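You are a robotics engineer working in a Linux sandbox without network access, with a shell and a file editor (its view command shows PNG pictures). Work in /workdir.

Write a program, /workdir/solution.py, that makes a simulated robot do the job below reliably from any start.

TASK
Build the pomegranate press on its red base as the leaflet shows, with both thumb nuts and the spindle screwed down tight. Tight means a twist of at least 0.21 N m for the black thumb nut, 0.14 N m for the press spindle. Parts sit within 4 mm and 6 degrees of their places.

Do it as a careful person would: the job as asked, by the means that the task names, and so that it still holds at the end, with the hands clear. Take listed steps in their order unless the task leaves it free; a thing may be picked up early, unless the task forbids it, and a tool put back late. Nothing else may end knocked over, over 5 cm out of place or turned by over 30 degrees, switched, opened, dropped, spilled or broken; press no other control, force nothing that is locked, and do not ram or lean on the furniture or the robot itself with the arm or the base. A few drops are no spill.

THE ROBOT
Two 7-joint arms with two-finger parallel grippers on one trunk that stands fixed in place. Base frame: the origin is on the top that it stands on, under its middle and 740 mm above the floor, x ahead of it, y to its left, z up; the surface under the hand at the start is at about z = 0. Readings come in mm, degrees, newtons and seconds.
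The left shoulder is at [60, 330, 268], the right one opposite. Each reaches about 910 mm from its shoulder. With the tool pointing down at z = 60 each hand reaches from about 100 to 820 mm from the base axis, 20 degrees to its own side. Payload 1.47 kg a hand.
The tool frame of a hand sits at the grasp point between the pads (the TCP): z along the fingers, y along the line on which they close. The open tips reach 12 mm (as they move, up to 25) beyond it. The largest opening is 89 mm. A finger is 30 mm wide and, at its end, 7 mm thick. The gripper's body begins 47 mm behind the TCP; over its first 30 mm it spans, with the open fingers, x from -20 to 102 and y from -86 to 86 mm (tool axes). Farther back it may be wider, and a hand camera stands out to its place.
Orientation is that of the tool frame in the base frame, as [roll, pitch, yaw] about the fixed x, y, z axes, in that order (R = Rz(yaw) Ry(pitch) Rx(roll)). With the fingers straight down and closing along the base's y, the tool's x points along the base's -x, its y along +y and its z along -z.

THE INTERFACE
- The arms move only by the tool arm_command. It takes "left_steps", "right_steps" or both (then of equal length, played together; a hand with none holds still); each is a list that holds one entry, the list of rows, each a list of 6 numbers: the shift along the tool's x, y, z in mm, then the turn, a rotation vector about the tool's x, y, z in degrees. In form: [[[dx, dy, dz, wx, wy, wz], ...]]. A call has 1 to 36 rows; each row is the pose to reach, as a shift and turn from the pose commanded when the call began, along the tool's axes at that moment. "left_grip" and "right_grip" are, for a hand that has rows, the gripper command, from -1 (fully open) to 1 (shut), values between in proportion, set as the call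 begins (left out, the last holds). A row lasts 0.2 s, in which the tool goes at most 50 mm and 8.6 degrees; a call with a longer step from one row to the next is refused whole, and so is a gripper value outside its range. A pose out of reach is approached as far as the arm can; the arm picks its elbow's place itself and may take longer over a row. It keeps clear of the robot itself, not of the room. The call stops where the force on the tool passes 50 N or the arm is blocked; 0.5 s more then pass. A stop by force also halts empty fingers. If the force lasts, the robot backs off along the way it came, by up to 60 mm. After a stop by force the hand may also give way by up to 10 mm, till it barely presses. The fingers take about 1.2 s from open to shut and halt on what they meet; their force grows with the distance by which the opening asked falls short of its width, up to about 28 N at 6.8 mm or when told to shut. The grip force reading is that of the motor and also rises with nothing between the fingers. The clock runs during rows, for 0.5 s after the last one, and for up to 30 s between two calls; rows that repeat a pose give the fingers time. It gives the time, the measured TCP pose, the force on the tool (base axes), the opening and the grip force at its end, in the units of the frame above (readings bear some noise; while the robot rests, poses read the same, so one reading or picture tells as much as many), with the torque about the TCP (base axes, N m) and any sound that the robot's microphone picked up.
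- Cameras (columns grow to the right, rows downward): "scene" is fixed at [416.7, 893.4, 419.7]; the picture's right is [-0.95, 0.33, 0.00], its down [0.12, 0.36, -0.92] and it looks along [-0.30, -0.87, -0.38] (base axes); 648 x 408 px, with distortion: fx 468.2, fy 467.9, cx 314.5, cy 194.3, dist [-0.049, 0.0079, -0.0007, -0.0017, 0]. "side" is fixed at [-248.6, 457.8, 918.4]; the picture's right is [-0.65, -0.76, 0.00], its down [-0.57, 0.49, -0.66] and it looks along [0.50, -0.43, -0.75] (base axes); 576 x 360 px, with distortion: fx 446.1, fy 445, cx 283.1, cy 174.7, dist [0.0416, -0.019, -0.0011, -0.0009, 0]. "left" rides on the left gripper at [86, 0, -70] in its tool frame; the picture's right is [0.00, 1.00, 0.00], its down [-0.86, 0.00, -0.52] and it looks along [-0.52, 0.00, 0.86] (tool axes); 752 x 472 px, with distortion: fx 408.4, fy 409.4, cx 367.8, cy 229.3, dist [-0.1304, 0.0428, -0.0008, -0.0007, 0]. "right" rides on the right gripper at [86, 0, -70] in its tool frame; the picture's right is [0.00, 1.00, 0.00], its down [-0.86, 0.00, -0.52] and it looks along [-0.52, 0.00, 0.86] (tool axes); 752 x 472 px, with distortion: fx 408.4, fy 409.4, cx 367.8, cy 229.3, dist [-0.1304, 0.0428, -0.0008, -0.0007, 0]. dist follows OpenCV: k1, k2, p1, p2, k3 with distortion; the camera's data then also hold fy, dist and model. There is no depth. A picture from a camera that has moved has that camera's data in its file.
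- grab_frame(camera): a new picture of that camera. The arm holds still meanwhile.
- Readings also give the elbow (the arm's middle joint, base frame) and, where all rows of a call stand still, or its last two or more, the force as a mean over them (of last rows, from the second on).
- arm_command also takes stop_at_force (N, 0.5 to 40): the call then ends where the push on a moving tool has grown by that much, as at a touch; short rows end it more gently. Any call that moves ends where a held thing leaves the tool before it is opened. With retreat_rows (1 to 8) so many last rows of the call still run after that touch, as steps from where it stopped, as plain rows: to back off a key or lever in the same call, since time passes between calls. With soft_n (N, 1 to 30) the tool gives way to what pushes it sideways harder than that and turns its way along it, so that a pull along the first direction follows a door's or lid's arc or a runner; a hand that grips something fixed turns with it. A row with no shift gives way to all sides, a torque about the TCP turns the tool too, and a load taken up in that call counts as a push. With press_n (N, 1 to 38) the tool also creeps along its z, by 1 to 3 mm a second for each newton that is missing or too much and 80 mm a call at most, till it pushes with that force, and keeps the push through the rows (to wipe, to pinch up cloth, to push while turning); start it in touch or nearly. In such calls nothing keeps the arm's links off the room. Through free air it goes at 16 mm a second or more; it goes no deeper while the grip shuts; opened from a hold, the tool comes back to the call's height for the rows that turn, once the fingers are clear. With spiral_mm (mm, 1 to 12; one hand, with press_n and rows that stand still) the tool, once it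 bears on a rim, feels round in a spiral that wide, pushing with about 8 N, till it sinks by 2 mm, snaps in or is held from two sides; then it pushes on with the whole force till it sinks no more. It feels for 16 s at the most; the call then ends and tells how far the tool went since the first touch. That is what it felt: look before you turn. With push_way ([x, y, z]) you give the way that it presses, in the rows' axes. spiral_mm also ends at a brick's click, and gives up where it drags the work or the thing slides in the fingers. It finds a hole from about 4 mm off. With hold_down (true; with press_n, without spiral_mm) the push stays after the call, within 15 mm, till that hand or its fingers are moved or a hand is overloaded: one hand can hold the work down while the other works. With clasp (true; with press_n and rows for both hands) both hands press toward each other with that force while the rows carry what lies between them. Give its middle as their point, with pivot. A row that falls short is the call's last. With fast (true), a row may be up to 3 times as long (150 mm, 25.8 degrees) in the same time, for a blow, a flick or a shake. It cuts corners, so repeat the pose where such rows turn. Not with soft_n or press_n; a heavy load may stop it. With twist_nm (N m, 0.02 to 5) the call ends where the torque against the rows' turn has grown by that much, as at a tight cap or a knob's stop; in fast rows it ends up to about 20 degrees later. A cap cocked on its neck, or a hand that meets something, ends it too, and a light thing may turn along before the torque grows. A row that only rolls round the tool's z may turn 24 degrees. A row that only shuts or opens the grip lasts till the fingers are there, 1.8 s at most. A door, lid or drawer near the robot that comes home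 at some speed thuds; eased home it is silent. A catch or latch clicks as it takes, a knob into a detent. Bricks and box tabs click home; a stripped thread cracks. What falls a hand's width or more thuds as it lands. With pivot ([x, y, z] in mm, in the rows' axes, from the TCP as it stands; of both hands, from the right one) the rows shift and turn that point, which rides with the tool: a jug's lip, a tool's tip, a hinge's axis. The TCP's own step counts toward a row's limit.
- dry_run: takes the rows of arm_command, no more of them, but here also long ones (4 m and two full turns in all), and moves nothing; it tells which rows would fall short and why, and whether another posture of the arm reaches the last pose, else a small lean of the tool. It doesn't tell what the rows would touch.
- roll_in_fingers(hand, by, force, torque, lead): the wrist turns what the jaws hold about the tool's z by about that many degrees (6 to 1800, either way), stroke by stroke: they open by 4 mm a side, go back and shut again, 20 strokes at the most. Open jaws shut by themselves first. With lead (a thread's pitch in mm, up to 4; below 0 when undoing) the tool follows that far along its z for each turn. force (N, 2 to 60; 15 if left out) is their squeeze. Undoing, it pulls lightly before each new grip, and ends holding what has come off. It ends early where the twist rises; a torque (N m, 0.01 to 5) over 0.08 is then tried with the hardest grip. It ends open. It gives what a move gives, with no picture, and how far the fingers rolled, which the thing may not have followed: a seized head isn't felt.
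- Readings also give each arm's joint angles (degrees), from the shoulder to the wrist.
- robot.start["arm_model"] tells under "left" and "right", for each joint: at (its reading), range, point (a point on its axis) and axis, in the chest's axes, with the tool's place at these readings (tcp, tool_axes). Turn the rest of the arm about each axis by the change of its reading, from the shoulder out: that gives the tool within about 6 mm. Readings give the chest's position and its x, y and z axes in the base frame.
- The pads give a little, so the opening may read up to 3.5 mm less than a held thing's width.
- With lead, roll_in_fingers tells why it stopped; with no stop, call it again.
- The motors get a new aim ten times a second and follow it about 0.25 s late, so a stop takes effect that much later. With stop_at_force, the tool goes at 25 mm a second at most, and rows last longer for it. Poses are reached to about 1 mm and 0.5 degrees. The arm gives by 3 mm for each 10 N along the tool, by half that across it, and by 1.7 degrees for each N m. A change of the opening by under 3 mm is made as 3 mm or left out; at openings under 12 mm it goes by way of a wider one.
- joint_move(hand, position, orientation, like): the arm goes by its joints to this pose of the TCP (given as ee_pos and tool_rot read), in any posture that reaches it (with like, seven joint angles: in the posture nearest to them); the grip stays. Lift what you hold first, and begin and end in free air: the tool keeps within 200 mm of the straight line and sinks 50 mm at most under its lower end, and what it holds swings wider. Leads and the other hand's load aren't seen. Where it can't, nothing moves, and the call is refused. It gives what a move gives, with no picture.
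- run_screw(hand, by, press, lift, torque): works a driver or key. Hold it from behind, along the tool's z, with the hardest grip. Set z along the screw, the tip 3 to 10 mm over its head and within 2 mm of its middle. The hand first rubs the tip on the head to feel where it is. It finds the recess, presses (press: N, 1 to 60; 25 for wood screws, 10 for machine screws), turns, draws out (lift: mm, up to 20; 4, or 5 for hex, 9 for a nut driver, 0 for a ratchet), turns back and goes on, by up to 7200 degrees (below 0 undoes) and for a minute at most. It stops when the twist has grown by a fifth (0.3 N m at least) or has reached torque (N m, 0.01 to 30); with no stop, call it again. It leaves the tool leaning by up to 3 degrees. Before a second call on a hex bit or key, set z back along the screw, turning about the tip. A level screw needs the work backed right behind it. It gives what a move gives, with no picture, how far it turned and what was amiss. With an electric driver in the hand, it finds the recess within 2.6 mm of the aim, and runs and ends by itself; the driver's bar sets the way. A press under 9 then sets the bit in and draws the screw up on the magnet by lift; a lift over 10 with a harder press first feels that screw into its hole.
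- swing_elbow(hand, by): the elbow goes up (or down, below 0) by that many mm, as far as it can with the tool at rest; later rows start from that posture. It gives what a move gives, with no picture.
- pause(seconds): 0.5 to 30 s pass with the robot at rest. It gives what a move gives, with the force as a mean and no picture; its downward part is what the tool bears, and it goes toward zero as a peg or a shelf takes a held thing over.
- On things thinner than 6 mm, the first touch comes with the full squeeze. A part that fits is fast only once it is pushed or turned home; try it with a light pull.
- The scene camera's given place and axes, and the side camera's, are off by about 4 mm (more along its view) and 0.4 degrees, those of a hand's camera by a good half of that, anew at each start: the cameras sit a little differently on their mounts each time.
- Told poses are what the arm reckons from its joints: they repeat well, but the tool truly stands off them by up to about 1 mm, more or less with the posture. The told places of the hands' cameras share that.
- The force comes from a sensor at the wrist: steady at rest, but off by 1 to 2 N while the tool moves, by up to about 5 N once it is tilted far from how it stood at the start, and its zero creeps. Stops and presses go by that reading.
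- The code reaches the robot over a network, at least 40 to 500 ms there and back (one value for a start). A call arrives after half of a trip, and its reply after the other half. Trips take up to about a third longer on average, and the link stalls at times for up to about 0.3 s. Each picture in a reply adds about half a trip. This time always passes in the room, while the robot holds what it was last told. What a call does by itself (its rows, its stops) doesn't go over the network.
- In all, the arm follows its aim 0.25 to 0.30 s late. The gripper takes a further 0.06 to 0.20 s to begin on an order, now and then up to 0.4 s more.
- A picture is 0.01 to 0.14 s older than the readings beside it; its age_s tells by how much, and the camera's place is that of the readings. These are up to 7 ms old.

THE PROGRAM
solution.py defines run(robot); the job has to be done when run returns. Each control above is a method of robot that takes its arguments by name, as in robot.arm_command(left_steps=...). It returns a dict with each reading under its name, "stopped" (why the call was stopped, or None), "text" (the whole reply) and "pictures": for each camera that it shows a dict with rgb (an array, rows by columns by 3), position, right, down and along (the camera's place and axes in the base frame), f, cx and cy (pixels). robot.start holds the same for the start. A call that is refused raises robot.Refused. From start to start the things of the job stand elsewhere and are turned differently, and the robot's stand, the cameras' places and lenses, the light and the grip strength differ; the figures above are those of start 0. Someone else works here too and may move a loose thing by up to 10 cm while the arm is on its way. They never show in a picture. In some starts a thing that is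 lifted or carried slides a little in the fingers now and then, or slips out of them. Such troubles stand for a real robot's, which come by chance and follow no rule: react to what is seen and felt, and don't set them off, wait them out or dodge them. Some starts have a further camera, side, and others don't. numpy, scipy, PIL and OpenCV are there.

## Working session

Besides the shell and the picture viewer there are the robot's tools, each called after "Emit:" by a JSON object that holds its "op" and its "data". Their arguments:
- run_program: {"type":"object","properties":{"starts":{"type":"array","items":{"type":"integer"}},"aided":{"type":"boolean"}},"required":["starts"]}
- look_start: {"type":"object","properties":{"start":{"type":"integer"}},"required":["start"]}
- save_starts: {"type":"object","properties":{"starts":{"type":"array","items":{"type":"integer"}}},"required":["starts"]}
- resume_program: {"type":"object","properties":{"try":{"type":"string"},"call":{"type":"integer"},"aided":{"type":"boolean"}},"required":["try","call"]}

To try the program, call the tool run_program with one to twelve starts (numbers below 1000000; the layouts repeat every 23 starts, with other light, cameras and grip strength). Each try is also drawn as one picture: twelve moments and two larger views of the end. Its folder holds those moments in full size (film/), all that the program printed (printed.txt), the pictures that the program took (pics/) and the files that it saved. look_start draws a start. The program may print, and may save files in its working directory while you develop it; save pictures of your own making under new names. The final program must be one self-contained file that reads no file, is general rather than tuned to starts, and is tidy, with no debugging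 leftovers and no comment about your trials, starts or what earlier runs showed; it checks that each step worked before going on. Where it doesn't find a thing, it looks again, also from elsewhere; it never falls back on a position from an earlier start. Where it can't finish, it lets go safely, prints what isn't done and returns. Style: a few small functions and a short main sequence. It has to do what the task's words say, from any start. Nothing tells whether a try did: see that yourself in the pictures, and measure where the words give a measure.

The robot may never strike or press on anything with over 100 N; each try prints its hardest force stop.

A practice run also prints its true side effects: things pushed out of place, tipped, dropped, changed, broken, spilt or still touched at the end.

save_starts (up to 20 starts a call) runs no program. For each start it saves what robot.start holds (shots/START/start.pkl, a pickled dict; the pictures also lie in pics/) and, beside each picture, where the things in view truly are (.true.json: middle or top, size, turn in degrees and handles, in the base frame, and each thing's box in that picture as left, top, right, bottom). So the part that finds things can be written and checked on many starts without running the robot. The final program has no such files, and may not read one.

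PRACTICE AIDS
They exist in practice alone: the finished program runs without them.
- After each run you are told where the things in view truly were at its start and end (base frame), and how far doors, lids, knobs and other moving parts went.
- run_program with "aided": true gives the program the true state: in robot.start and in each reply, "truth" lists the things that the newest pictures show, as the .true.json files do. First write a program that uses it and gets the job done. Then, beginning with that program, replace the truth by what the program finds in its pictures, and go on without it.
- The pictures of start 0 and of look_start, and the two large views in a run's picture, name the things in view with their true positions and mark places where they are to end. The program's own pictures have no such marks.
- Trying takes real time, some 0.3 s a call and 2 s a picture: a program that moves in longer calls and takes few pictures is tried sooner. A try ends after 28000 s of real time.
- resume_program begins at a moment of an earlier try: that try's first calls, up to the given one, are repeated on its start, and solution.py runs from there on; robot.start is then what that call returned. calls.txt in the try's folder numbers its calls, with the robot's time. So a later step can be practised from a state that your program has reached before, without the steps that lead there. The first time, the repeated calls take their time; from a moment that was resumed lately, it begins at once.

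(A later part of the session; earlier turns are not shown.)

```bash
cd /workdir; for s in 7 18 20 1 3 4 6 8 10 11 12 13; do printf "%s" $s; awk '/^==/{printf " | %s", substr($2,1,5)} /FEEL/{printf "f"} /SWING/{printf "s"} /ENTER.*False/{printf "E"} /DOWN.*False/{printf "D"} /#####/{if($0!~/in place|built/)printf "!"}' runs/027_start$s/trace.txt | cut -c1-330; echo; done; grep -n -m1 'juice beaker: in place' runs/027_start10/trace.txt; awk '/^==/{p=1} p{print} /beaker: in place/{exit}' runs/027_start10/trace.txt | grep -v 'fit find\|look [0-9]* survey\|jump<survey\|jump<use' | cut -c1-250 | head -120
```

```text
7 | juice | black | black | funne!! | funne! | funne! | funne! | funne | drip | seed | plung | brassf | brass | crossss | thumb | thumb | spind!! | spindf | spind

18 | juice! | black | black | funne | drip!! | drip | seed | plung | brass | brass | cross!! | crossf | thumb | thumb | spind

20 | juice | black | black | funne | drip | seed!! | seed | plung | brassf | brass | crossff | thumb | thumb | spind!! | spind! | spind!!!!!!!!!!!!

1 | juice | black | black | funne | drip | seed | plung!!! | plung!!!!!! | plung!!! | plung! | plung!! | plung!!!

3 | juice | black | black | funne!! | funne | drip | seed! | seed | plung | brass | brass!! | brass | crossf | thumb | thumb | spind

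4 | juice | black | black | funne | drip!! | drip | seed | plung | brass | brass | crossss | thumb | thumb | spind!! | spind

6 | juice | blackf | black | funne | drip | seed!! | seed | plung | brass | brass | cross!! | cross! | cross! | cross! | cross! | cross! | cross! | cross! | cross! | cross! | cross! | cross! | cross! | cross! | cross! | cross!!

8 | juice! | juice | blackf | blackf | funne | drip | seed | plung!! | plung! | plung!! | plung! | plung! | plung! | plung! | plung!! | plung! | plung!! | plung! | plung!!!

10 | juice! | juice!!!! | juice | black | black!! | black! | black | funne | dripDDDD! | dripDDDD! | dripDDDD! | dripDDDD! | dripDDDD! | drip! | drip! | drip! | drip

11 | juice | blackf | black | funne!! | funne | drip | seed | plung | brass | brassf | cross!! | crossf | thumb | thumb | spindDDDD! | spindDDDD! | spindDDDD! | spindDDDD! | spindDDDD! | spindDDDD! | spindDDDD! | spindDDDD! | spindDDDD! | spindDDDD! | spindDDDD! | spindDDDD! | spindDDDD! | spindDDDD! | spindDDDD!

12 | juice | black | black | funne | drip!! | drip | seed | plung | brass!! | brass | brass | brass | cross | thumb | thumb | spind

13 | juice | blackf | blackf | funnes | drip | seed!! | seed | plung!! | plung! | plung!!!!! | plung!!!!!!! | plung!!!

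432:##### juice beaker: in place 4199
==  juice beaker right grasp yaw 90 lean 0 goal yaw -60
  joints jump<look_at_press t=72.0 r [320.8  59.  300.4] 0.2 w 88.7 F [0.1, 0.2, 0.2] M [-0.03, 0.01, 0.01] [48, 2, 5, 102, 6, 81, -128] 
  jump<look_at_press t=73.4 r [375.1 129.7 299.6] 0.1 w 88.7 F [0.0, 0.3, 0.0] M [-0.04, 0.0, 0.01] [52, 21, 2, 78, 6, 87, -128] 
  look 7 look_at_press<inspect [375.  129.4 300. ]
    fit check_press<inspect base q=0.81 [375.5 129.6  -0. ] yaw -89.7 tilt 0.0 moved [ 0.6  0.2 -0. ] [ 0.  -0.   0.1] true-> [-0.5  0.4  1.5] tilt 0 yaw -90.0
  jump<take t=76.0 r [320.   58.2 299.8] 0.1 w 88.7 F [0.2, 0.3, -0.1] M [-0.04, 0.04, 0.02] [51, 2, 2, 103, 7, 81, -128] 
  joints jump<take t=78.9 r [145.  -74.1 290. ] -90.2 w 88.7 F [-0.1, 0.1, 0.3] M [-0.01, -0.01, 0.0] [70, -42, 1, 142, 1, 80, -19] 
  jump<take t=79.8 r [145.2 -74.  277.9] -90.1 w 88.7 F [-0.2, 0.3, 0.3] M [-0.06, -0.02, 0.0] [70, -42, 2, 144, 1, 78, -19] 
  grip<take t=81.2 r [145.1 -74.1 277.8] -90.1 w 71.9 F [0.0, 0.4, 0.3] M [-0.05, 0.01, 0.0] [70, -42, 2, 144, 1, 78, -19] 
  take<run t=88.2 r [145.1 -74.  117.5] -90.1 w 71.9 F [0.0, 0.2, 0.3] M [-0.02, 0.0, 0.0] [69, -31, 3, 165, 2, 46, -20] 
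  look 8 take<run [145.2 -74.  117.7]
    fit take<run juice beaker q=0.56 [145.3 -74.3  -1. ] yaw 180.0 tilt 0.0 moved [-0.2 -0.2 -0. ] [ 0.  0. -0.] true-> [0.7 0.3 1. ] tilt 0 yaw -156.0
  take<run t=91.8 r [144.9 -75.   75.4] -90.1 w 71.9 F [0.1, 0.5, 0.3] M [-0.07, 0.02, 0.0] [68, -23, 4, 168, 2, 35, -20] 
  look 9 take<run [144.9 -74.9  75.6]
    fit take<run juice beaker q=0.65 [145.7 -74.5  -0.6] yaw 180.0 tilt 0.0 moved [ 0.3 -0.2  0.4] [ 0.  0. -0.] true-> [0.3 0.5 0.6] tilt 0 yaw -156.0
  take<run t=94.9 r [145.8 -74.5  46.2] -90.1 w 71.9 F [0.0, 0.1, 0.2] M [-0.02, 0.01, 0.0] [68, -16, 4, 169, 2, 27, -20] 
  look 10 take<run [145.8 -74.5  46.4]
    fit take<run juice beaker q=0.68 [145.6 -74.4  -0.8] yaw -180.0 tilt 0.0 moved [-0.1  0.  -0.1] [0. 0. 0.] true-> [0.4 0.4 0.8] tilt 0 yaw -156.0
  take<run t=97.1 r [145.8 -74.5  46.4] -90.1 w 71.9 F [0.0, 0.1, 0.2] M [-0.01, 0.01, 0.0] [68, -16, 4, 169, 2, 27, -20] 
  grip<take t=99.0 r [146.  -74.   46.6] -90.1 w 56.0 F [-0.1, 0.5, 0.1] M [-0.02, -0.05, 0.0] [68, -16, 4, 169, 2, 27, -20] 
  lift<lift t=100.5 r [146.  -74.4  82.3] -90.1 w 56.0 F [0.1, 0.1, -0.6] M [-0.01, 0.01, 0.01] [70, -24, 2, 168, 1, 37, -19] 
  lift<lift t=102.0 r [145.8 -74.3 111.7] -90.1 w 56.0 F [0.2, 0.4, -0.6] M [-0.06, 0.04, 0.0] [70, -30, 2, 166, 1, 45, -20] 
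  lift<lift t=103.7 r [145.7 -74.7 269.3] -89.9 w 9.9 F [0.0, 0.1, 0.1] M [-0.02, 0.01, 0.0] [69, -42, 2, 146, 2, 76, -20] stopped in row 5 (right hand): the held thing left the tool; the commanded pose is now the measured one heard: thud
##### juice beaker: lifting it was stopped 379
  grip<release t=105.5 r [145.6 -74.8 269.1] -89.9 w 66.1 F [0.0, 0.3, 0.0] M [-0.04, 0.0, 0.0] [69, -42, 2, 146, 2, 76, -20] 
  release<put_back t=106.5 r [145.7 -74.6 299.3] -89.9 w 65.5 F [0.1, 0.3, 0.0] M [-0.05, 0.01, 0.0] [68, -42, 2, 141, 2, 81, -20] 
  release<put_back t=107.3 r [145.7 -74.4 299.4] -89.9 w 66.1 F [0.3, 0.4, 0.1] M [-0.06, 0.04, 0.01] [68, -42, 2, 141, 2, 81, -20] 
  grip<release t=108.6 r [145.7 -74.5 299.4] -89.9 w 88.7 F [0.1, 0.5, 0.1] M [-0.07, 0.01, 0.01] [68, -42, 2, 141, 2, 81, -20] 
    fit check_press<survey base q=0.77 [375.  129.6  -0. ] yaw -89.8 tilt 0.0 moved [-0.5 -0.  -0. ] [ 0.  -0.  -0.1] true-> [0.  0.4 1.5] tilt 0 yaw -90.0
    fit survey<fit_part mill crown q=0.58 [370.6 499.2  -1. ] yaw -180.0 tilt 0.0 moved [ 0.1  0.2 -0.4] [0. 0. 0.] 
    fit survey<fit_part mill crown q=0.55 [466.  498.9  -1.1] yaw -180.0 tilt 0.0 moved [ 0.2 -0.  -0.6] [0. 0. 0.] 
  joints jump<look_round t=174.1 r [ -30.9 -120.2  300.7] 30.0 w 88.7 F [0.0, 0.4, 0.1] M [-0.06, 0.0, 0.01] [112, -51, 1, 145, 0, 86, -97] 
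  look 18 look_round<examine [ -30.9 -120.1  300.7]
  joints jump<look_round t=180.8 r [  64.7 -145.7  300.2] 120.1 w 88.7 F [0.0, 0.5, -0.1] M [-0.08, -0.01, 0.01] [83, -61, 3, 149, 3, 92, 144] 
  look 19 look_round<examine [  64.6 -145.7  300.1]
  joints jump<look_round t=184.1 r [ 99.9 -84.7 300.1] -179.9 w 88.7 F [-0.1, 0.2, -0.4] M [-0.03, -0.02, 0.01] [77, -47, 2, 143, 2, 84, 78] 
  look 20 look_round<examine [ 99.9 -85.  300.1]
    fit examine<seek juice beaker q=0.50 [ 24.2 -79.6  50.4] yaw -0.0 tilt 177.7 moved [-5.8  5.4 50.4] [   0.  -177.9   -1.4] true-> [-0.2  0.2  1.6] tilt 180 yaw -37.0
  joints jump<look_round t=221.6 l [-39.6 430.  299.8] 0.1 w 88.7 F [-0.4, -0.1, 0.0] M [0.02, -0.06, 0.0] [-138, -71, 1, 152, 1, 100, 43] 
  look 21 look_round<examine [-39.7 430.2 299.9]
  joints jump<look_round t=225.0 l [ 64.9 490.1 299.5] -120.0 w 88.7 F [-0.7, 0.2, -0.3] M [-0.05, -0.09, 0.01] [-90, -67, 1, 150, 1, 96, -30] 
  look 22 look_round<examine [ 65.2 490.2 300.1]
  joints jump<look_round t=227.7 l [ -5.5 491.  300.2] -59.7 w 88.7 F [-0.5, 0.1, 0.0] M [-0.01, -0.07, 0.01] [-113, -63, 0, 149, 1, 94, 7] 
  look 23 look_round<examine [ -5.1 491.  300.2]
    fit examine<seek juice beaker q=0.32 [ 12.4 447.3  34.5] yaw -1.6 tilt 94.5 moved [-17.6  17.3  34.5] [ 1.3 94.5 -1.3] true-> [ -15.3 -525.5   -6.5] tilt 180 yaw -37.0
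==  juice beaker right grasp yaw 45 lean 140 goal yaw -50 RIGHTING from [ 23.2 -79.2  24.4] tilt 178 hand 42 -> [ 179.9 -103.3   32.9] tilt 90 hand 50 pad [-8.5 -8.5 30.8]
  joints jump<look_at_press t=266.7 r [320.7  58.8 299.8] 0.5 w 88.7 F [-0.1, 0.1, 0.1] M [-0.01, -0.01, 0.01] [38, 2, 16, 102, 6, 81, -128] 
  jump<look_at_press t=267.9 r [374.6 129.8 300.5] 0.4 w 88.7 F [-0.1, 0.3, -0.3] M [-0.03, -0.01, 0.01] [40, 21, 17, 78, 0, 86, -124] 
  look 24 look_at_press<inspect [374.5 129.3 300.1]
    fit check_press<inspect base q=0.78 [375.3 129.6  -0. ] yaw -89.7 tilt 0.0 moved [ 0.4 -0.  -0. ] [0.  0.  0.1] true-> [-0.3  0.4  1.5] tilt 0 yaw -90.0
  jump<take t=270.4 r [320.7  59.  300.4] 0.3 w 88.7 F [-0.2, 0.3, 0.4] M [-0.04, -0.03, 0.02] [36, 2, 17, 102, 6, 80, -128] 
  joints jump<take t=272.7 r [ 36.8 -92.6 290.7] -45.1 w 88.7 F [0.1, 0.4, 0.3] M [-0.07, -0.03, 0.07] [53, -73, 0, 165, 42, 84, -84] 
  grip<take t=273.9 r [ 36.7 -92.6 290.6] -45.1 w 71.9 F [0.2, 0.4, 0.2] M [-0.06, -0.01, 0.08] [53, -73, 0, 165, 42, 84, -84] 
  take<run t=279.2 r [ 39.8 -95.1 199.2] -45.5 w 71.9 F [0.4, 0.5, 0.4] M [-0.08, 0.01, 0.09] [97, -94, -50, 181, -23, 62, -42] stopped in row 3 (right hand): the arm was blocked (forearm on something outside); the commanded pose is now the measured 
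##### juice beaker: something is in the way of the hand 738
  release<put_back t=281.2 r [ 39.9 -95.  228. ] -45.5 w 71.6 F [-0.1, 0.3, -0.1] M [-0.03, -0.01, 0.05] [102, -94, -44, 177, -19, 64, -38] 
  release<put_back t=282.2 r [ 39.9 -95.4 289.4] -45.5 w 71.9 F [0.2, 0.2, -0.1] M [-0.02, 0.01, 0.05] [111, -92, -35, 167, -13, 68, -32] 
  grip<release t=283.4 r [ 40.1 -95.3 289.6] -45.5 w 88.7 F [-0.1, 0.5, 0.2] M [-0.07, -0.03, 0.05] [111, -92, -35, 167, -13, 68, -32] 
    fit check_press<survey base q=0.79 [374.6 129.6  -0. ] yaw -89.9 tilt 0.0 moved [-0.7  0.  -0. ] [-0.  -0.  -0.2] true-> [0.4 0.4 1.5] tilt 0 yaw -90.0
    fit survey<fit_part mill crown q=0.61 [370.4 499.   -1.4] yaw -180.0 tilt 0.0 moved [-0.1  0.  -0.8] [0. 0. 0.] 
    fit survey<fit_part mill crown q=0.55 [465.7 499.3  -1.6] yaw -180.0 tilt 0.0 moved [-0.1  0.3 -1. ] [0. 0. 0.] 
  joints jump<look_round t=353.9 l [398.5 620.4 300.3] -0.4 w 88.7 F [-0.9, 0.4, -0.3] M [-0.06, -0.12, 0.0] [-46, -6, 6, 112, 1, 74, 138] 
  look 32 look_round<examine [398.5 620.4 300.3]
  joints jump<look_round t=359.7 l [490.5 564.8 299.6] 150.1 w 88.7 F [-0.6, 0.1, 0.2] M [-0.02, -0.08, 0.01] [-34, 2, 5, 103, 0, 75, -58] 
  jump<look_round t=360.7 l [528.6 585.5 300. ] 150.2 w 88.7 F [-0.8, 0.5, 0.0] M [-0.08, -0.12, 0.01] [-33, 11, 5, 92, -1, 78, -58] 
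  look 33 look_round<examine [528.6 585.2 299.8]
  jump<look_round t=362.9 l [490.3 564.5 299.4] 150.2 w 88.7 F [-0.6, 0.1, -0.2] M [-0.03, -0.07, 0.01] [-33, 2, 5, 103, 0, 75, -58] 
  joints jump<look_round t=365.8 l [427.3 654.1 299.7] -90.1 w 88.7 F [-0.7, 0.1, 0.0] M [-0.02, -0.1, 0.01] [-37, 2, -5, 103, 0, 75, 48] 
  jump<look_round t=366.8 l [468.3 690.3 300.1] -90.2 w 88.7 F [-0.7, 0.4, 0.4] M [-0.06, -0.1, 0.01] [-37, 13, -5, 89, 1, 78, 48] 
  look 34 look_round<examine [468.3 690.2 299.8]
    fit examine<seek juice beaker q=0.32 [477.7 595.1  70.4] yaw 0.0 tilt 180.0 moved [  9.5 -25.2  70.6] [180.   0.  -0.] true-> [-454.7 -674.1  -18.4] tilt 180 yaw -37.0
  jump<look_round t=399.0 l [427.2 654.1 299.6] -90.3 w 88.7 F [-0.2, 0.2, 0.4] M [-0.03, -0.01, 0.0] [-36, 2, -5, 103, 0, 75, 48] 
  joints jump<look_round t=401.6 l [300.3 535.1 300. ] 0.2 w 88.7 F [-0.7, 0.3, 0.3] M [-0.05, -0.09, 0.0] [-41, -32, 1, 135, 0, 78, 139] 
  look 35 look_round<examine [300.4 535.1 299.9]
  joints jump<look_round t=407.4 l [430.6 500.2 300.4] 149.8 w 88.7 F [-0.7, -0.2, -0.3] M [0.02, -0.1, 0.01] [-21, -14, -4, 119, -1, 74, -54] 
  look 36 look_round<examine [430.5 500.2 300.4]
  joints jump<look_round t=411.4 l [369.9 605.1 299.9] -90.0 w 88.7 F [-0.3, 0.2, -0.2] M [-0.02, -0.04, 0.0] [-38, -12, -4, 118, -1, 74, 49] 
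  look 37 look_round<examine [370.  604.9 299.9]
    fit examine<seek juice beaker q=0.44 [368.3 501.   55.4] yaw 156.8 tilt 160.7 moved [ -1.7 -34.   55.4] [-172.4   36.1   29.9] true-> [-337.  -582.3   -4.9] tilt 180 yaw -37.0
  joints jump<look_round t=451.3 r [ -30.6 -104.7  299.8] 30.1 w 88.7 F [-0.3, 0.6, -0.1] M [-0.09, -0.05, 0.0] [110, -48, 1, 144, 1, 84, -100] 
  look 38 look_round<examine [ -30.6 -104.7  299.8]
  joints jump<look_round t=458.1 r [  65.1 -130.7  300. ] 120.0 w 88.7 F [-0.2, 0.6, 0.0] M [-0.08, -0.02, 0.0] [83, -58, 3, 148, 3, 90, 145] 
  look 39 look_round<examine [  65.2 -130.7  299.9]
  joints jump<look_round t=461.3 r [100.6 -69.7 300.4] -179.9 w 88.7 F [-0.2, 0.3, 0.3] M [-0.02, -0.03, -0.01] [78, -43, 2, 141, 2, 82, 79] 
  look 40 look_round<examine [100.2 -69.9 299.9]
    fit examine<seek juice beaker q=0.45 [ 23.8 -79.2  50.5] yaw 0.0 tilt 180.0 moved [-6.2 -9.2 50.5] [   0. -180.   -0.] true-> [-0.8  0.2  1.5] tilt 180 yaw -37.0
  joints jump<look_round t=500.9 l [389.8 555.5 300.1] -0.2 w 88.7 F [-0.6, 0.3, -0.4] M [-0.05, -0.08, 0.01] [-36, -15, 2, 121, 0, 74, 145] 
  look 41 look_round<examine [389.7 555.6 300.1]
  joints jump<look_round t=506.8 l [513.  517.2 299.8] 149.9 w 88.7 F [-0.4, 0.0, -0.2] M [0.01, -0.05, 0.01] [-19, 2, -3, 103, 0, 75, -53] 
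  jump<look_round t=507.6 l [520.6 519.6 299.9] 150.0 w 88.7 F [-0.5, 0.6, -0.2] M [-0.1, -0.08, 0.0] [-19, 4, -3, 101, 0, 76, -52] 
  look 42 look_round<examine [520.6 519.5 300.1]
  jump<look_round t=509.6 l [513.1 516.8 299.3] 150.0 w 88.7 F [-0.5, 0.2, 0.0] M [-0.02, -0.06, 0.0] [-19, 2, -3, 103, 0, 75, -52] 
  joints jump<look_round t=512.5 l [454.3 620.8 300.4] -89.9 w 88.7 F [-0.8, 0.3, -0.2] M [-0.04, -0.12, 0.01] [-24, 2, -13, 102, 0, 76, 53] 
  jump<look_round t=513.3 l [459.9 624.9 300. ] -90.0 w 88.7 F [-0.4, -0.1, -0.4] M [0.02, -0.06, 0.01] [-24, 4, -13, 101, 1, 76, 53] 
  look 43 look_round<examine [459.9 624.8 299.9]
    fit examine<seek juice beaker q=0.36 [466.7 586.4  68.4] yaw -0.1 tilt 169.3 moved [ 6.7 31.4 68.4] [   0.1 -177.7  -16.6] true-> [-443.  -670.2  -16.8] tilt 180 yaw -37.0
##### juice beaker: it is not in sight 1629
  grip<release t=545.2 r [ 399.8 -519.4  329.8] 60.2 w 88.7 F [-0.2, 0.3, 0.0] M [-0.03, -0.02, 0.0] [-29, -18, 0, 118, 0, 79, 91] 
    fit check_press<survey base q=0.66 [375.2 129.3  -0. ] yaw -89.9 tilt 0.0 moved [ 0.5 -0.3  0. ] [ 0. -0.  0.] true-> [-0.2  0.7  1.5] tilt 0 yaw -90.0
    fit survey<fit_part mill crown q=0.64 [371.6 499.1  -1. ] yaw -180.0 tilt 0.0 moved [ 1.1  0.1 -0.4] [-0.  0.  0.] 
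    fit survey<fit_part mill crown q=0.62 [466.7 498.6  -0.9] yaw -180.0 tilt 0.0 moved [ 0.9 -0.4 -0.4] [0. 0. 0.] 
  joints jump<look_round t=606.5 r [ -37.3 -114.2  300. ] 29.8 w 88.7 F [-0.4, 0.2, -0.1] M [-0.02, -0.04, -0.01] [113, -49, 1, 144, 1, 85, -96] 
  look 51 look_round<examine [ -37.2 -114.1  299.8]
  joints jump<look_round t=613.2 r [  58.9 -140.   300. ] 119.8 w 88.7 F [-0.4, 0.0, -0.1] M [0.01, -0.04, 0.0] [85, -60, 3, 148, 3, 91, 147] 
  look 52 look_round<examine [  58.9 -140.   300. ]
  joints jump<look_round t=616.4 r [ 93.7 -79.  300.4] 180.0 w 88.7 F [-0.6, 0.1, 0.0] M [0.0, -0.08, 0.0] [85, -46, -2, 142, -2, 83, 84] 
  look 53 look_round<examine [ 93.5 -79.3 300.2]
    fit examine<seek juice beaker q=0.45 [ 23.7 -79.3  50.4] yaw 0.0 tilt 180.0 moved [ 0.1  0.3 51. ] [180.   0.   0.] true-> [-0.7  0.3  1.6] tilt 180 yaw -37.0
  joints jump<look_round t=654.2 l [-40.2 420.1 299.5] 0.1 w 88.7 F [-0.7, 0.4, 0.0] M [-0.06, -0.1, 0.01] [-137, -72, 0, 152, 0, 101, 43] 
  look 54 look_round<examine [-40.3 420.3 299.7]
  joints jump<look_round t=657.5 l [ 65.3 480.3 300. ] -120.2 w 88.7 F [0.0, 0.2, -0.1] M [-0.03, 0.01, 0.01] [-85, -69, -2, 151, -2, 98, -26] 
  look 55 look_round<examine [ 65.1 480.3 300.1]
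  joints jump<look_round t=660.2 l [ -5.1 480.4 300.1] -59.8 w 88.7 F [-0.6, 0.5, -0.2] M [-0.07, -0.07, 0.01] [-110, -66, -2, 150, -2, 96, 9] 
  look 56 look_round<examine [ -4.8 480.4 300.1]
    fit examine<seek juice beaker q=0.32 [ 12.3 445.6  34.6] yaw -0.3 tilt 94.0 moved [-17.7  25.6  34.6] [ 0.2 94.  -0.2] true-> [ -15.3 -524.5   -6.8] tilt 180 yaw -37.0
  joints jump<look_round t=698.6 r [ -30.6 -110.5  300.4] 30.1 w 88.7 F [-0.3, -0.1, -0.1] M [0.03, -0.04, 0.0] [110, -49, 1, 144, 1, 85, -99] 
  look 57 look_round<examine [ -30.3 -110.   300.2]
  joints jump<look_round t=705.3 r [  65.  -135.6  300.2] 119.8 w 88.7 F [-0.4, 0.3, -0.3] M [-0.04, -0.05, 0.0] [83, -59, 3, 148, 3, 91, 145] 
  look 58 look_round<examine [  65.  -135.5  300.2]
  joints jump<look_round t=708.6 r [100.3 -74.6 300.1] 179.9 w 88.7 F [-0.4, -0.1, 0.1] M [0.03, -0.04, 0.0] [78, -44, 2, 142, 2, 82, 79] 
```

```bash
cd /workdir; for f in runs/0{14,15,16,17,18,19,2}*/trace.txt; do awk -v f=$(basename $(dirname $f)) '/^==/{n++; part=$2" "$3} /grip<take/{split($2,a,"="); t0=a[2]} /left the tool/{split($0,b,"t="); printf "%s job%d %s after %.0fs: %s\n", f, n, part, b[2]-t0, substr($0,3,62)}' $f; done; ls runs | cut -c1-3 | uniq -c | tail -15 | tr '\n' ' '
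```

```text
016_start10 job12 thumb nut after 101s: put_back<fit_part t=1016.4 l [481.3 105.6 242.1] 140.0 w 0.0 F
016_start18 job7 plunger left after 9s: swing<carry t=534.2 l [181.4 129.5 277.6] 68.2 w 0.0 F [0.1, -
017_start18 job1 juice beaker after 22s: put_back<fit_part t=117.4 r [  70.2 -142.9  192.9] -160.0 w 22
017_start19 job3 juice beaker after 20s: swing<put_back t=363.5 r [ 138.  -106.8  276.9] 169.8 w 34.8 F
017_start7 job5 drip spout after 8s: swing<carry t=390.9 r [ 301.8 -120.2  280.5] 149.2 w 15.1 F [-
019_start16 job10 brass spacer after 2s: lift<run t=1182.9 r [ 357.6 -349.3  124. ] 169.8 w 0.0 F [-0.1
019_start2 job5 drip spout after 12s: swing<carry t=443.6 r [289.4  -2.8 281.2] -164.3 w 15.8 F [0.3
019_start2 job13 thumb nut after 4s: lift<run t=1239.4 l [358.7  95.9  96.6] 139.8 w 0.0 F [0.3, 1.
019_start7 job15 crossbar left after 2s: lift<run t=2002.2 l [228.1 281.1  71.8] 138.5 w 0.0 F [-1.2, 0
021_start16 job1 funnel bridge after 164s: enter<_run t=275.3 l [253.3 103.8 216.4] 137.1 w 0.0 F [0.2, -
021_start7 job1 crossbar left after 19s: align<_run t=115.0 l [257.4  96.8 223.8] -101.1 w 0.0 F [0.0, 
026_start2 job4 juice beaker after 10s: swing<carry t=511.2 r [ 118.3 -101.9  275.8] -69.5 w 19.1 F [0
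027_start10 job1 juice beaker after 5s: lift<lift t=103.7 r [145.7 -74.7 269.3] -89.9 w 9.9 F [0.0, 0.
027_start10 job6 black spacer after 3s: lift<lift t=1487.5 r [ 451.1 -287.2  116. ] 146.3 w 0.0 F [-0.
027_start10 job11 drip spout after 129s: swing<put_back t=2386.0 r [ 382.8 -234.7  280.8] 170.0 w 43.2 
027_start10 job14 drip spout after 11s: swing<carry t=3234.6 r [ 402.5 -121.1  279.1] 152.7 w 17.7 F [
027_start7 job5 funnel bridge after 3s: lift<lift t=450.5 l [347.9 297.   70.9] 129.8 w 36.5 F [-0.3, 
027_start8 job1 juice beaker after 9s: swing<carry t=106.2 r [154.7 -81.2 276.6] -57.8 w 10.0 F [-0.2
      6 013       1 014       1 015      12 016      12 017       1 018      12 019       7 020       8 021       8 022       1 023       1 024      12 025       4 026      12 027 awk: fatal: cannot open file `runs/018*/trace.txt' for reading: No such file or directory
```

```bash
cd /workdir; for s in 20 6 8 13 1; do echo "--- $s"; tac runs/027_start$s/trace.txt | awk '{print} /DROP/{exit}' | tac | grep -E '^==|fit examine|stopped|OUT OF|fit take.*q=0.[0-3]' | cut -c1-300 | head -14; done; echo; grep -E '^==  juice|fit examine.*beaker|DOWN|fit check.*beaker' runs/027_start10/trace.txt | grep -v 'q=0.[23]' | cut -c1-220 | head -14;  grep -E '^==  cross|fit examine.*cross|fit check.*cross' runs/027_start11/trace.txt | cut -c1-220 | head -4
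```

```text
--- 20
##### spindle: carrying it was stopped 2802
    fit examine<seek spindle q=0.45 [452.9 663.3  12. ] yaw -89.2 tilt 6.6 moved [21.2 23.5 -0. ] [-6.5  0.9  0.3] true-> [   9.3 -824.8  -31.2] tilt 85 yaw 129.0
    fit examine<seek spindle q=0.39 [ 491.6 -141.4    7.8] yaw 1.6 tilt 83.7 moved [41.6 38.6  7.8] [ 73.9 -42.8 -35.3] true-> [ 0.4 -0.1  2.6] tilt 85 yaw 129.0
    fit examine<seek spindle q=0.24 [ 323.6 -249.6   10.5] yaw -15.1 tilt 0.0 moved [  3.6 -14.6  10.5] [ -0.    0.  -15.1] true-> [142.4  87.6 -29.9] tilt 85 yaw 129.0
    fit examine<seek spindle q=0.50 [282.5  96.9  31.1] yaw 89.0 tilt 6.5 moved [27.5 11.9 31.1] [ 6.   3.9 88.8] true-> [ 179.8 -258.   -50.2] tilt 85 yaw 129.0
==  spindle right grasp yaw 90 lean 6 goal yaw 20 STRAY from [286.2  96.   64.2] tilt 6 hand 12 -> [233.3 112.3 159. ] tilt 0 hand 6 pad [ 0.  0. 59.]
    fit take<run spindle q=0.15 [281.6  96.3  31.2] yaw 90.1 tilt 6.5 moved [-1.  -0.6  0.1] [0.  0.1 1.1] true-> [ 180.8 -257.5  -50.3] tilt 85 yaw 129.0
    fit examine<seek spindle q=0.23 [ 323.1 -249.9   10.4] yaw 164.3 tilt 0.0 moved [ 3.1 -9.9 10.4] [  0.    0.  164.3] true-> [142.9  87.9 -29.8] tilt 85 yaw 129.0
    fit examine<seek spindle q=0.61 [ 544.7 -168.7   22.2] yaw -92.0 tilt 27.4 moved [-10.3  16.3  22.2] [  3.5 -30.5 -93.3] true-> [-67.1  -3.3 -37.8] tilt 85 yaw 129.0
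==  spindle right grasp yaw -90 lean 20 goal yaw 70 RIGHTING from [ 533.1 -158.7   51.8] tilt 27 hand 45 -> [233.5 112.3 167.8] tilt 0 hand 20 pad [ 0.  0. 46.]
  take<run t=1891.0 r [ 520.5 -152.2  176.3] 171.8 w 74.0 F [-1.5, -2.1, 1.7] M [0.16, -0.04, 0.08] [27, -1, 4, 137, -70, 38, 89] stopped in row 4 (right hand): the force on the tool changed by as much as was asked; the commanded pose now lies on the row's line, as far along as t
  jump<look_round t=1944.1 r [ 550.7 -161.4  300.3] 149.4 w 88.3 F [-1.1, -1.6, -0.2] M [0.22, -0.09, -0.07] [19, 8, 0, 96, 0, 77, 50] stopped in row 3 (right hand): the force on the tool passed its limit at 50 N (the readings are from after the stop); the commanded pose is now the me
    fit examine<seek spindle q=0.46 [452.6 663.2  11.8] yaw 90.1 tilt 7.2 moved [20.7 25.9 -0.2] [  1.5  11.1 179.4] true-> [  34.2 -837.7  -34.9] tilt 92 yaw 121.0
    fit examine<seek spindle q=0.37 [ 519.3 -158.2    7.5] yaw 142.9 tilt 90.0 moved [49.3 31.8  7.5] [ 81.1 -46.2 -46.2] true-> [0.4 0.2 2.5] tilt 92 yaw 121.0
--- 6
##### crossbar: carrying it was stopped 1901
    fit examine<seek crossbar q=0.77 [325.2 209.7  -2.6] yaw 142.1 tilt 0.3 moved [-4.8  4.7 -2.6] [  0.2   0.4 142.1] true-> [-0.3  1.3  2.6] tilt 180 yaw -38.0
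==  crossbar right grasp yaw 0 lean 0 goal yaw 0 STRAY from [325.3 209.7   4.4] tilt 0 hand 0 -> [255.7  87.5 172. ] tilt 0 hand 0 pad [20.  0. 15.]
  take<run t=1140.4 r [310.3 222.7 123.1] 142.2 w 35.5 F [0.2, 0.8, 0.0] M [-0.02, 0.0, -0.05] [53, 33, 16, 90, -10, 59, 110] stopped in row 5 (right hand): the force on the tool changed by as much as was asked; the commanded pose now lies on the row's line, as far along as t
    fit examine<seek crossbar q=0.78 [325.2 209.9  -2.7] yaw -37.8 tilt 0.4 moved [-9.8 14.9 -2.7] [ -0.4  -0.  -37.8] true-> [-0.2  1.1  2.7] tilt 180 yaw -38.0
==  crossbar right grasp yaw 0 lean 0 goal yaw 0 STRAY from [325.2 209.9   4.3] tilt 0 hand 0 -> [256.2  87.5 172. ] tilt 0 hand 0 pad [-20.   0.  15.]
  take<run t=1286.5 r [308.  223.7  56.3] -37.7 w 35.1 F [-0.1, 1.3, 1.0] M [-0.11, 0.01, -0.07] [51, 40, 19, 91, -15, 52, -67] stopped in row 1 (right hand): the force on the tool changed by as much as was asked; the commanded pose now lies on the row's line, as far along as t
    fit examine<seek crossbar q=0.76 [325.3 209.6  -3.4] yaw 142.2 tilt 0.0 moved [-4.7  9.6 -3.4] [ -0.    0.  142.2] true-> [-0.3  1.4  3.4] tilt 180 yaw -38.0
==  crossbar left grasp yaw 0 lean 0 goal yaw 0 STRAY from [325.3 209.6   3.6] tilt 0 hand 0 -> [256.2  87.3 172. ] tilt 0 hand 0 pad [20.  0. 15.]
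  take<run t=1421.3 l [309.8 222.2 129.6] 142.1 w 35.5 F [0.9, -0.2, 0.7] M [0.02, 0.14, -0.01] [23, -32, 1, 164, 1, 49, -15] stopped in row 5 (left hand): the force on the tool changed by as much as was asked; the commanded pose now lies on the row's line, as far along as th
    fit examine<seek crossbar q=0.79 [325.4 209.4  -2.1] yaw 142.2 tilt 0.3 moved [ 0.4  4.4 -2.1] [  0.    0.4 142.2] true-> [-0.5  1.6  2.1] tilt 180 yaw -38.0
==  crossbar right grasp yaw 0 lean 0 goal yaw 0 STRAY from [325.5 209.4   4.9] tilt 0 hand 0 -> [255.7  87.4 172. ] tilt 0 hand 0 pad [-36.   0.  15.]
  take<run t=1562.8 r [352.4 189.5  42.6] 142.2 w 35.5 F [0.2, 0.4, 0.1] M [-0.06, 0.03, -0.01] [48, 38, 15, 96, -12, 47, 106] stopped in row 1 (right hand): the force on the tool changed by as much as was asked; the commanded pose now lies on the row's line, as far along as t
    fit examine<seek crossbar q=0.78 [325.2 209.7  -3.1] yaw 142.2 tilt 0.4 moved [-9.8 14.7 -3.1] [  0.    0.5 142.2] true-> [-0.2  1.3  3.1] tilt 180 yaw -38.0
--- 8
##### plunger: carrying it was stopped 1370
    fit examine<seek plunger q=0.64 [ 62.6 246.   24.8] yaw -15.2 tilt 110.8 moved [-22.4   6.   24.8] [ 13.6 110.2 -11.5] true-> [ 0.1  0.3 -1.7] tilt 110 yaw -171.0
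==  plunger left grasp yaw 30 lean 100 goal yaw -24 RIGHTING from [ 77.9 241.7  18.7] tilt 111 hand 29 -> [368.5 -25.3  27.4] tilt 90 hand 10 pad [-6.9 -4.  27.6]
  take<run t=819.0 l [ 89.1 227.4 223.1] -26.9 w 41.2 F [-0.2, 0.7, 0.2] M [-0.08, -0.03, 0.0] [48, -57, 27, 156, 8, 104, -145] OUT OF REACH
    fit examine<seek plunger q=0.62 [ 62.5 246.2  24.3] yaw -17.0 tilt 111.2 moved [-27.5   6.2  24.3] [ 18.7 109.7  -8.1] true-> [ 0.2  0.1 -1.1] tilt 110 yaw -171.0
==  plunger left grasp yaw -165 lean 90 goal yaw 177 RIGHTING from [ 77.8 241.9  18.1] tilt 111 hand 28 -> [357.  -56.7  27.4] tilt 90 hand 0 pad [-7.7 -2.1 27.6]
  take<run t=940.5 l [ 98.3 225.7 292.5] 153.9 w 41.2 F [1.5, -1.5, 2.2] M [0.08, 0.0, -0.06] [27, -56, 25, 144, 9, 116, 16] stopped in row 1 (left hand): the force on the tool changed by as much as was asked; the commanded pose now lies on the row's line, as far along as th
    fit examine<seek plunger q=0.39 [ 75.8 426.8  48.7] yaw 180.0 tilt 120.9 moved [45.8 21.8 48.7] [-156.6    0.    88.7] true-> [  16.8 -184.8  -23. ] tilt 110 yaw -171.0
    fit examine<seek plunger q=0.39 [ 74.4 435.5  46.4] yaw 179.9 tilt 120.4 moved [ 44.4 -14.5  46.4] [-156.1    0.1   89.4] true-> [  18.3 -193.6  -20.8] tilt 110 yaw -171.0
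    fit examine<seek plunger q=0.40 [219.7 105.   57. ] yaw 83.1 tilt 165.7 moved [-30.3 -35.   57. ] [-111.2  124.6    9.5] true-> [-143.2  133.1  -23.5] tilt 110 yaw -171.0
    fit examine<seek plunger q=0.63 [ 62.6 246.5  24.1] yaw -16.8 tilt 110.9 moved [-17.4   6.5  24.1] [ 17.8 109.6  -8.9] true-> [ 0.2 -0.2 -1.1] tilt 110 yaw -171.0
==  plunger left grasp yaw 15 lean 90 goal yaw 76 RIGHTING from [ 77.8 242.2  18.1] tilt 111 hand 27 -> [344.  -34.2  27.4] tilt 90 hand 0 pad [-7.7 -2.1 27.6]
  swing<move_joints t=1225.0 l [ 98.4 220.2 290.1] -21.2 w 88.8 F [0.2, 0.4, 0.5] M [-0.05, 0.03, -0.03] [58, -78, 5, 154, 5, 104, -141] OUT OF REACH
  joints jump<take t=1225.0 l [ 98.4 220.2 290.1] -21.2 w 88.8 F [0.2, 0.4, 0.5] M [-0.05, 0.03, -0.03] [58, -78, 5, 154, 5, 104, -141] OUT OF REACH
--- 13
##### plunger: carrying it was stopped 1543
    fit examine<seek plunger q=0.65 [213.7 145.6  54.1] yaw 167.4 tilt 175.4 moved [  3.7 -14.4  54.1] [-174.9   19.2    3.5] true-> [-0.2 -0.8 -0.1] tilt 180 yaw -89.0
==  plunger left grasp yaw 150 lean 120 goal yaw 131 RIGHTING from [213.2 146.8  37.1] tilt 175 hand 61 -> [333.  -69.1  27.4] tilt 90 hand 30 pad [ 6.9 -4.  32.3]
  take<run t=801.2 l [233.8 154.  145.3] 17.3 w 41.1 F [1.4, 1.5, -1.9] M [-0.1, 0.15, 0.03] [16, 7, 2, 136, 28, 94, -156] stopped in row 5 (left hand): the force on the tool changed by as much as was asked; the commanded pose now lies on the row's line, as far along as th
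    fit examine<seek plunger q=0.68 [213.4 145.3  54.2] yaw -0.0 tilt 174.7 moved [ 8.4  0.3 54.2] [  0.1 179.4   8.2] true-> [-0.6 -0.8 -0.3] tilt 180 yaw -89.0
==  plunger left grasp yaw -15 lean 120 goal yaw -129 RIGHTING from [213.6 146.8  37.3] tilt 175 hand 58 -> [213.  -90.9  27.4] tilt 90 hand 30 pad [-7.7  2.1 32.3]
  take<run t=927.7 l [233.9 153.1 147.3] 15.1 w 40.8 F [0.3, 0.1, -1.0] M [-0.04, 0.06, 0.03] [18, 6, 1, 135, 26, 93, -155] stopped in row 5 (left hand): the force on the tool changed by as much as was asked; the commanded pose now lies on the row's line, as far along as th
    fit examine<seek plunger q=0.37 [ 74.2 430.1  45. ] yaw 179.9 tilt 120.5 moved [44.2 30.1 45. ] [-156.2    0.1   89.3] true-> [ 153.4 -284.1    0.7] tilt 180 yaw -89.0
    fit examine<seek plunger q=0.65 [213.5 146.3  53.8] yaw -0.0 tilt 180.0 moved [ 3.5 -8.7 53.8] [  0. 180.   0.] true-> [-0.5 -0.3  0.2] tilt 180 yaw -89.0
    fit examine<seek plunger q=0.65 [213.4 145.9  54. ] yaw 0.0 tilt 180.0 moved [ -1.6 -14.1  54. ] [   0. -180.   -0.] true-> [-0.4  0.1 -0. ] tilt 180 yaw -89.0
    fit examine<seek plunger q=0.63 [213.3 145.4  54.5] yaw 0.0 tilt 180.0 moved [13.3  5.4 54.5] [   0. -180.   -0.] true-> [-0.3  0.6 -0.5] tilt 180 yaw -89.0
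    fit examine<seek plunger q=0.39 [ 74.8 431.2  48.4] yaw -179.9 tilt 121.0 moved [44.8 31.2 48.4] [156.6   0.1 -88.6] true-> [ 152.8 -285.2   -2.6] tilt 180 yaw -89.0
    fit examine<seek plunger q=0.64 [213.4 146.2  53.9] yaw -0.0 tilt 180.0 moved [ 3.4 -8.8 53.9] [  -0. -180.   -0.] true-> [-0.4 -0.2  0.1] tilt 180 yaw -89.0
    fit examine<seek plunger q=0.67 [213.7 145.1  54.2] yaw -0.0 tilt 174.9 moved [ -1.3 -14.9  54.2] [  -0.  -179.4   -7.9] true-> [-0.5 -0.6 -0.3] tilt 180 yaw -89.0
--- 1
##### plunger: carrying it was stopped 937
    fit examine<seek plunger q=0.17 [240.1  96.9  49. ] yaw 34.0 tilt 119.1 moved [-14.9  21.9  49. ] [-35.8 114.7  19.5] true-> [-340.5  -23.1  -23.8] tilt 0 yaw 146.0
    fit examine<seek plunger q=0.46 [318.  185.4  30.6] yaw 179.6 tilt 84.1 moved [53.  15.4 30.6] [-120.3    0.5  133.5] true-> [-389.1 -103.5  -15.4] tilt 0 yaw 146.0
    fit examine<seek plunger q=0.33 [294.9  39.6  30.5] yaw -154.4 tilt 136.0 moved [39.9  9.6 30.5] [153.7  34.  -61.5] true-> [-372.4   47.8   -1.3] tilt 0 yaw 146.0
    fit examine<seek plunger q=0.39 [284.9 571.9  30.4] yaw -83.4 tilt 136.7 moved [-5.1 16.9 30.4] [ 95.3 106.5 -37.2] true-> [-374.3 -478.4   -1.1] tilt 0 yaw 146.0
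    fit examine<seek plunger q=0.44 [586.  236.5  36.2] yaw 178.9 tilt 115.4 moved [31.   6.5 36.2] [-151.3    1.    95.6] true-> [-658.6 -154.9  -11.9] tilt 0 yaw 146.0
    fit examine<seek plunger q=0.59 [196.  204.9  38.6] yaw 0.3 tilt 105.3 moved [-19.  -10.1  38.6] [ -0.2 105.3   0.3] true-> [-300.4 -123.   -17.1] tilt 0 yaw 146.0
==  plunger left grasp yaw 165 lean 60 goal yaw -55 RIGHTING from [212.4 205.   34.1] tilt 105 hand 48 -> [200. -80.   5.] tilt 0 hand 60 pad [ 0.  0. 37.]
  take<run t=893.3 l [241.5 208.6 110.6] -175.9 w 40.8 F [0.1, -0.6, 0.0] M [0.03, 0.04, -0.08] [9, -2, 2, 146, 21, 80, -3] stopped in row 6 (left hand): the force on the tool changed by as much as was asked; the commanded pose now lies on the row's line, as far along as th
    fit examine<seek plunger q=0.38 [ 74.7 430.9  52. ] yaw -179.9 tilt 121.0 moved [44.7 30.9 52. ] [156.6   0.1 -88.6] true-> [-148.2 -348.9  -26.3] tilt 0 yaw 146.0
    fit examine<seek plunger q=0.32 [ 41.  427.5  35.3] yaw 179.9 tilt 115.3 moved [ 11.  -17.5  35.3] [-152.     0.1   96.2] true-> [-113.6 -345.6  -11. ] tilt 0 yaw 146.0
    fit examine<seek plunger q=0.42 [245.7 166.9  48.4] yaw 1.1 tilt 100.2 moved [-19.3  -3.1  48.4] [ -0.8 100.2   1. ] true-> [-350.4  -85.2  -28.4] tilt 0 yaw 146.0
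    fit examine<seek plunger q=0.38 [276.1  43.2  40.5] yaw -2.6 tilt 93.5 moved [ 16.1 -26.8  40.5] [ 2.  93.5 -2.1] true-> [-381.1   39.6  -22.4] tilt 0 yaw 146.0
    fit examine<seek plunger q=0.61 [ 326.4 -228.    47. ] yaw -118.1 tilt 164.7 moved [ 1.4  7.  47. ] [143.6  84.8 -12.2] true-> [-414.2  314.5  -13.6] tilt 0 yaw 146.0

==  juice beaker right grasp yaw 90 lean 0 goal yaw -60
    fit examine<seek juice beaker q=0.50 [ 24.2 -79.6  50.4] yaw -0.0 tilt 177.7 moved [-5.8  5.4 50.4] [   0.  -177.9   -1.4] true-> [-0.2  0.2  1.6] tilt 180 yaw -37.0
==  juice beaker right grasp yaw 45 lean 140 goal yaw -50 RIGHTING from [ 23.2 -79.2  24.4] tilt 178 hand 42 -> [ 179.9 -103.3   32.9] tilt 90 hand 50 pad [-8.5 -8.5 30.8]
    fit examine<seek juice beaker q=0.44 [368.3 501.   55.4] yaw 156.8 tilt 160.7 moved [ -1.7 -34.   55.4] [-172.4   36.1   29.9] true-> [-337.  -582.3   -4.9] tilt 180 yaw -37.0
    fit examine<seek juice beaker q=0.45 [ 23.8 -79.2  50.5] yaw 0.0 tilt 180.0 moved [-6.2 -9.2 50.5] [   0. -180.   -0.] true-> [-0.8  0.2  1.5] tilt 180 yaw -37.0
    fit examine<seek juice beaker q=0.45 [ 23.7 -79.3  50.4] yaw 0.0 tilt 180.0 moved [ 0.1  0.3 51. ] [180.   0.   0.] true-> [-0.7  0.3  1.6] tilt 180 yaw -37.0
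    fit examine<seek juice beaker q=0.47 [ 22.9 -79.7  52.8] yaw 0.0 tilt 180.0 moved [-7.1 -4.7 52.8] [   0. -180.   -0.] true-> [ 0.1  0.7 -0.8] tilt 180 yaw -37.0
    fit examine<seek juice beaker q=0.48 [ 23.7 -79.3  50.8] yaw 0.0 tilt 180.0 moved [-6.3  5.7 50.8] [   0. -180.   -0.] true-> [-0.7  0.3  1.2] tilt 180 yaw -37.0
    fit examine<seek juice beaker q=0.45 [368.4 500.6  55.1] yaw 145.7 tilt 161.1 moved [ -1.6 -34.4  55.1] [168.5 -53.6 -29.3] true-> [-337.3 -581.8   -4.5] tilt 180 yaw -37.0
    fit examine<seek juice beaker q=0.49 [ 23.1 -79.1  -1.2] yaw 0.0 tilt 0.0 moved [-6.9 -9.1 -1.2] [-0. -0.  0.] true-> [-0.1  0.1  1.2] tilt 180 yaw -37.0
==  juice beaker right grasp yaw 130 lean 0 goal yaw -100 STRAY from [ 23.1 -79.1  24.8] tilt 0 hand 0 -> [374.8 129.7  20. ] tilt 0 hand 0 pad [ 0.  0. 36.]
    DOWN rest 20.0 level 21.7 True
    fit check<fit_part juice beaker q=0.50 [374.4 131.4  20. ] yaw 170.4 tilt 0.0 moved [-1.   1.8 -0. ] [0. 0. 0.] true-> [-0.4 -1.4  3. ] tilt 173 yaw 132.0
    DOWN rest 20.0 level 19.6 True
==  crossbar left grasp yaw 0 lean 6 goal yaw 180
    fit examine<seek crossbar q=0.71 [319.7 312.3  11.5] yaw -40.6 tilt 8.0 moved [ 9.7 -7.7 11.5] [  2.3  -7.8 -40.8] true-> [ 0.3  0.6 -0.5] tilt 172 yaw -41.0
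==  crossbar left grasp yaw 180 lean 6 goal yaw 0 STRAY from [318.7 312.4  18.5] tilt 8 hand 5 -> [267.6 112.2 172. ] tilt 0 hand 6 pad [0. 0. 8.]
    fit check<fit_part crossbar q=0.72 [267.1 110.2 172. ] yaw -89.0 tilt 0.0 moved [-0.  -0.8 -0. ] [ 0.  -0.   0.2] true-> [-0.1  0.8  0. ] tilt 180 yaw -89.0
```

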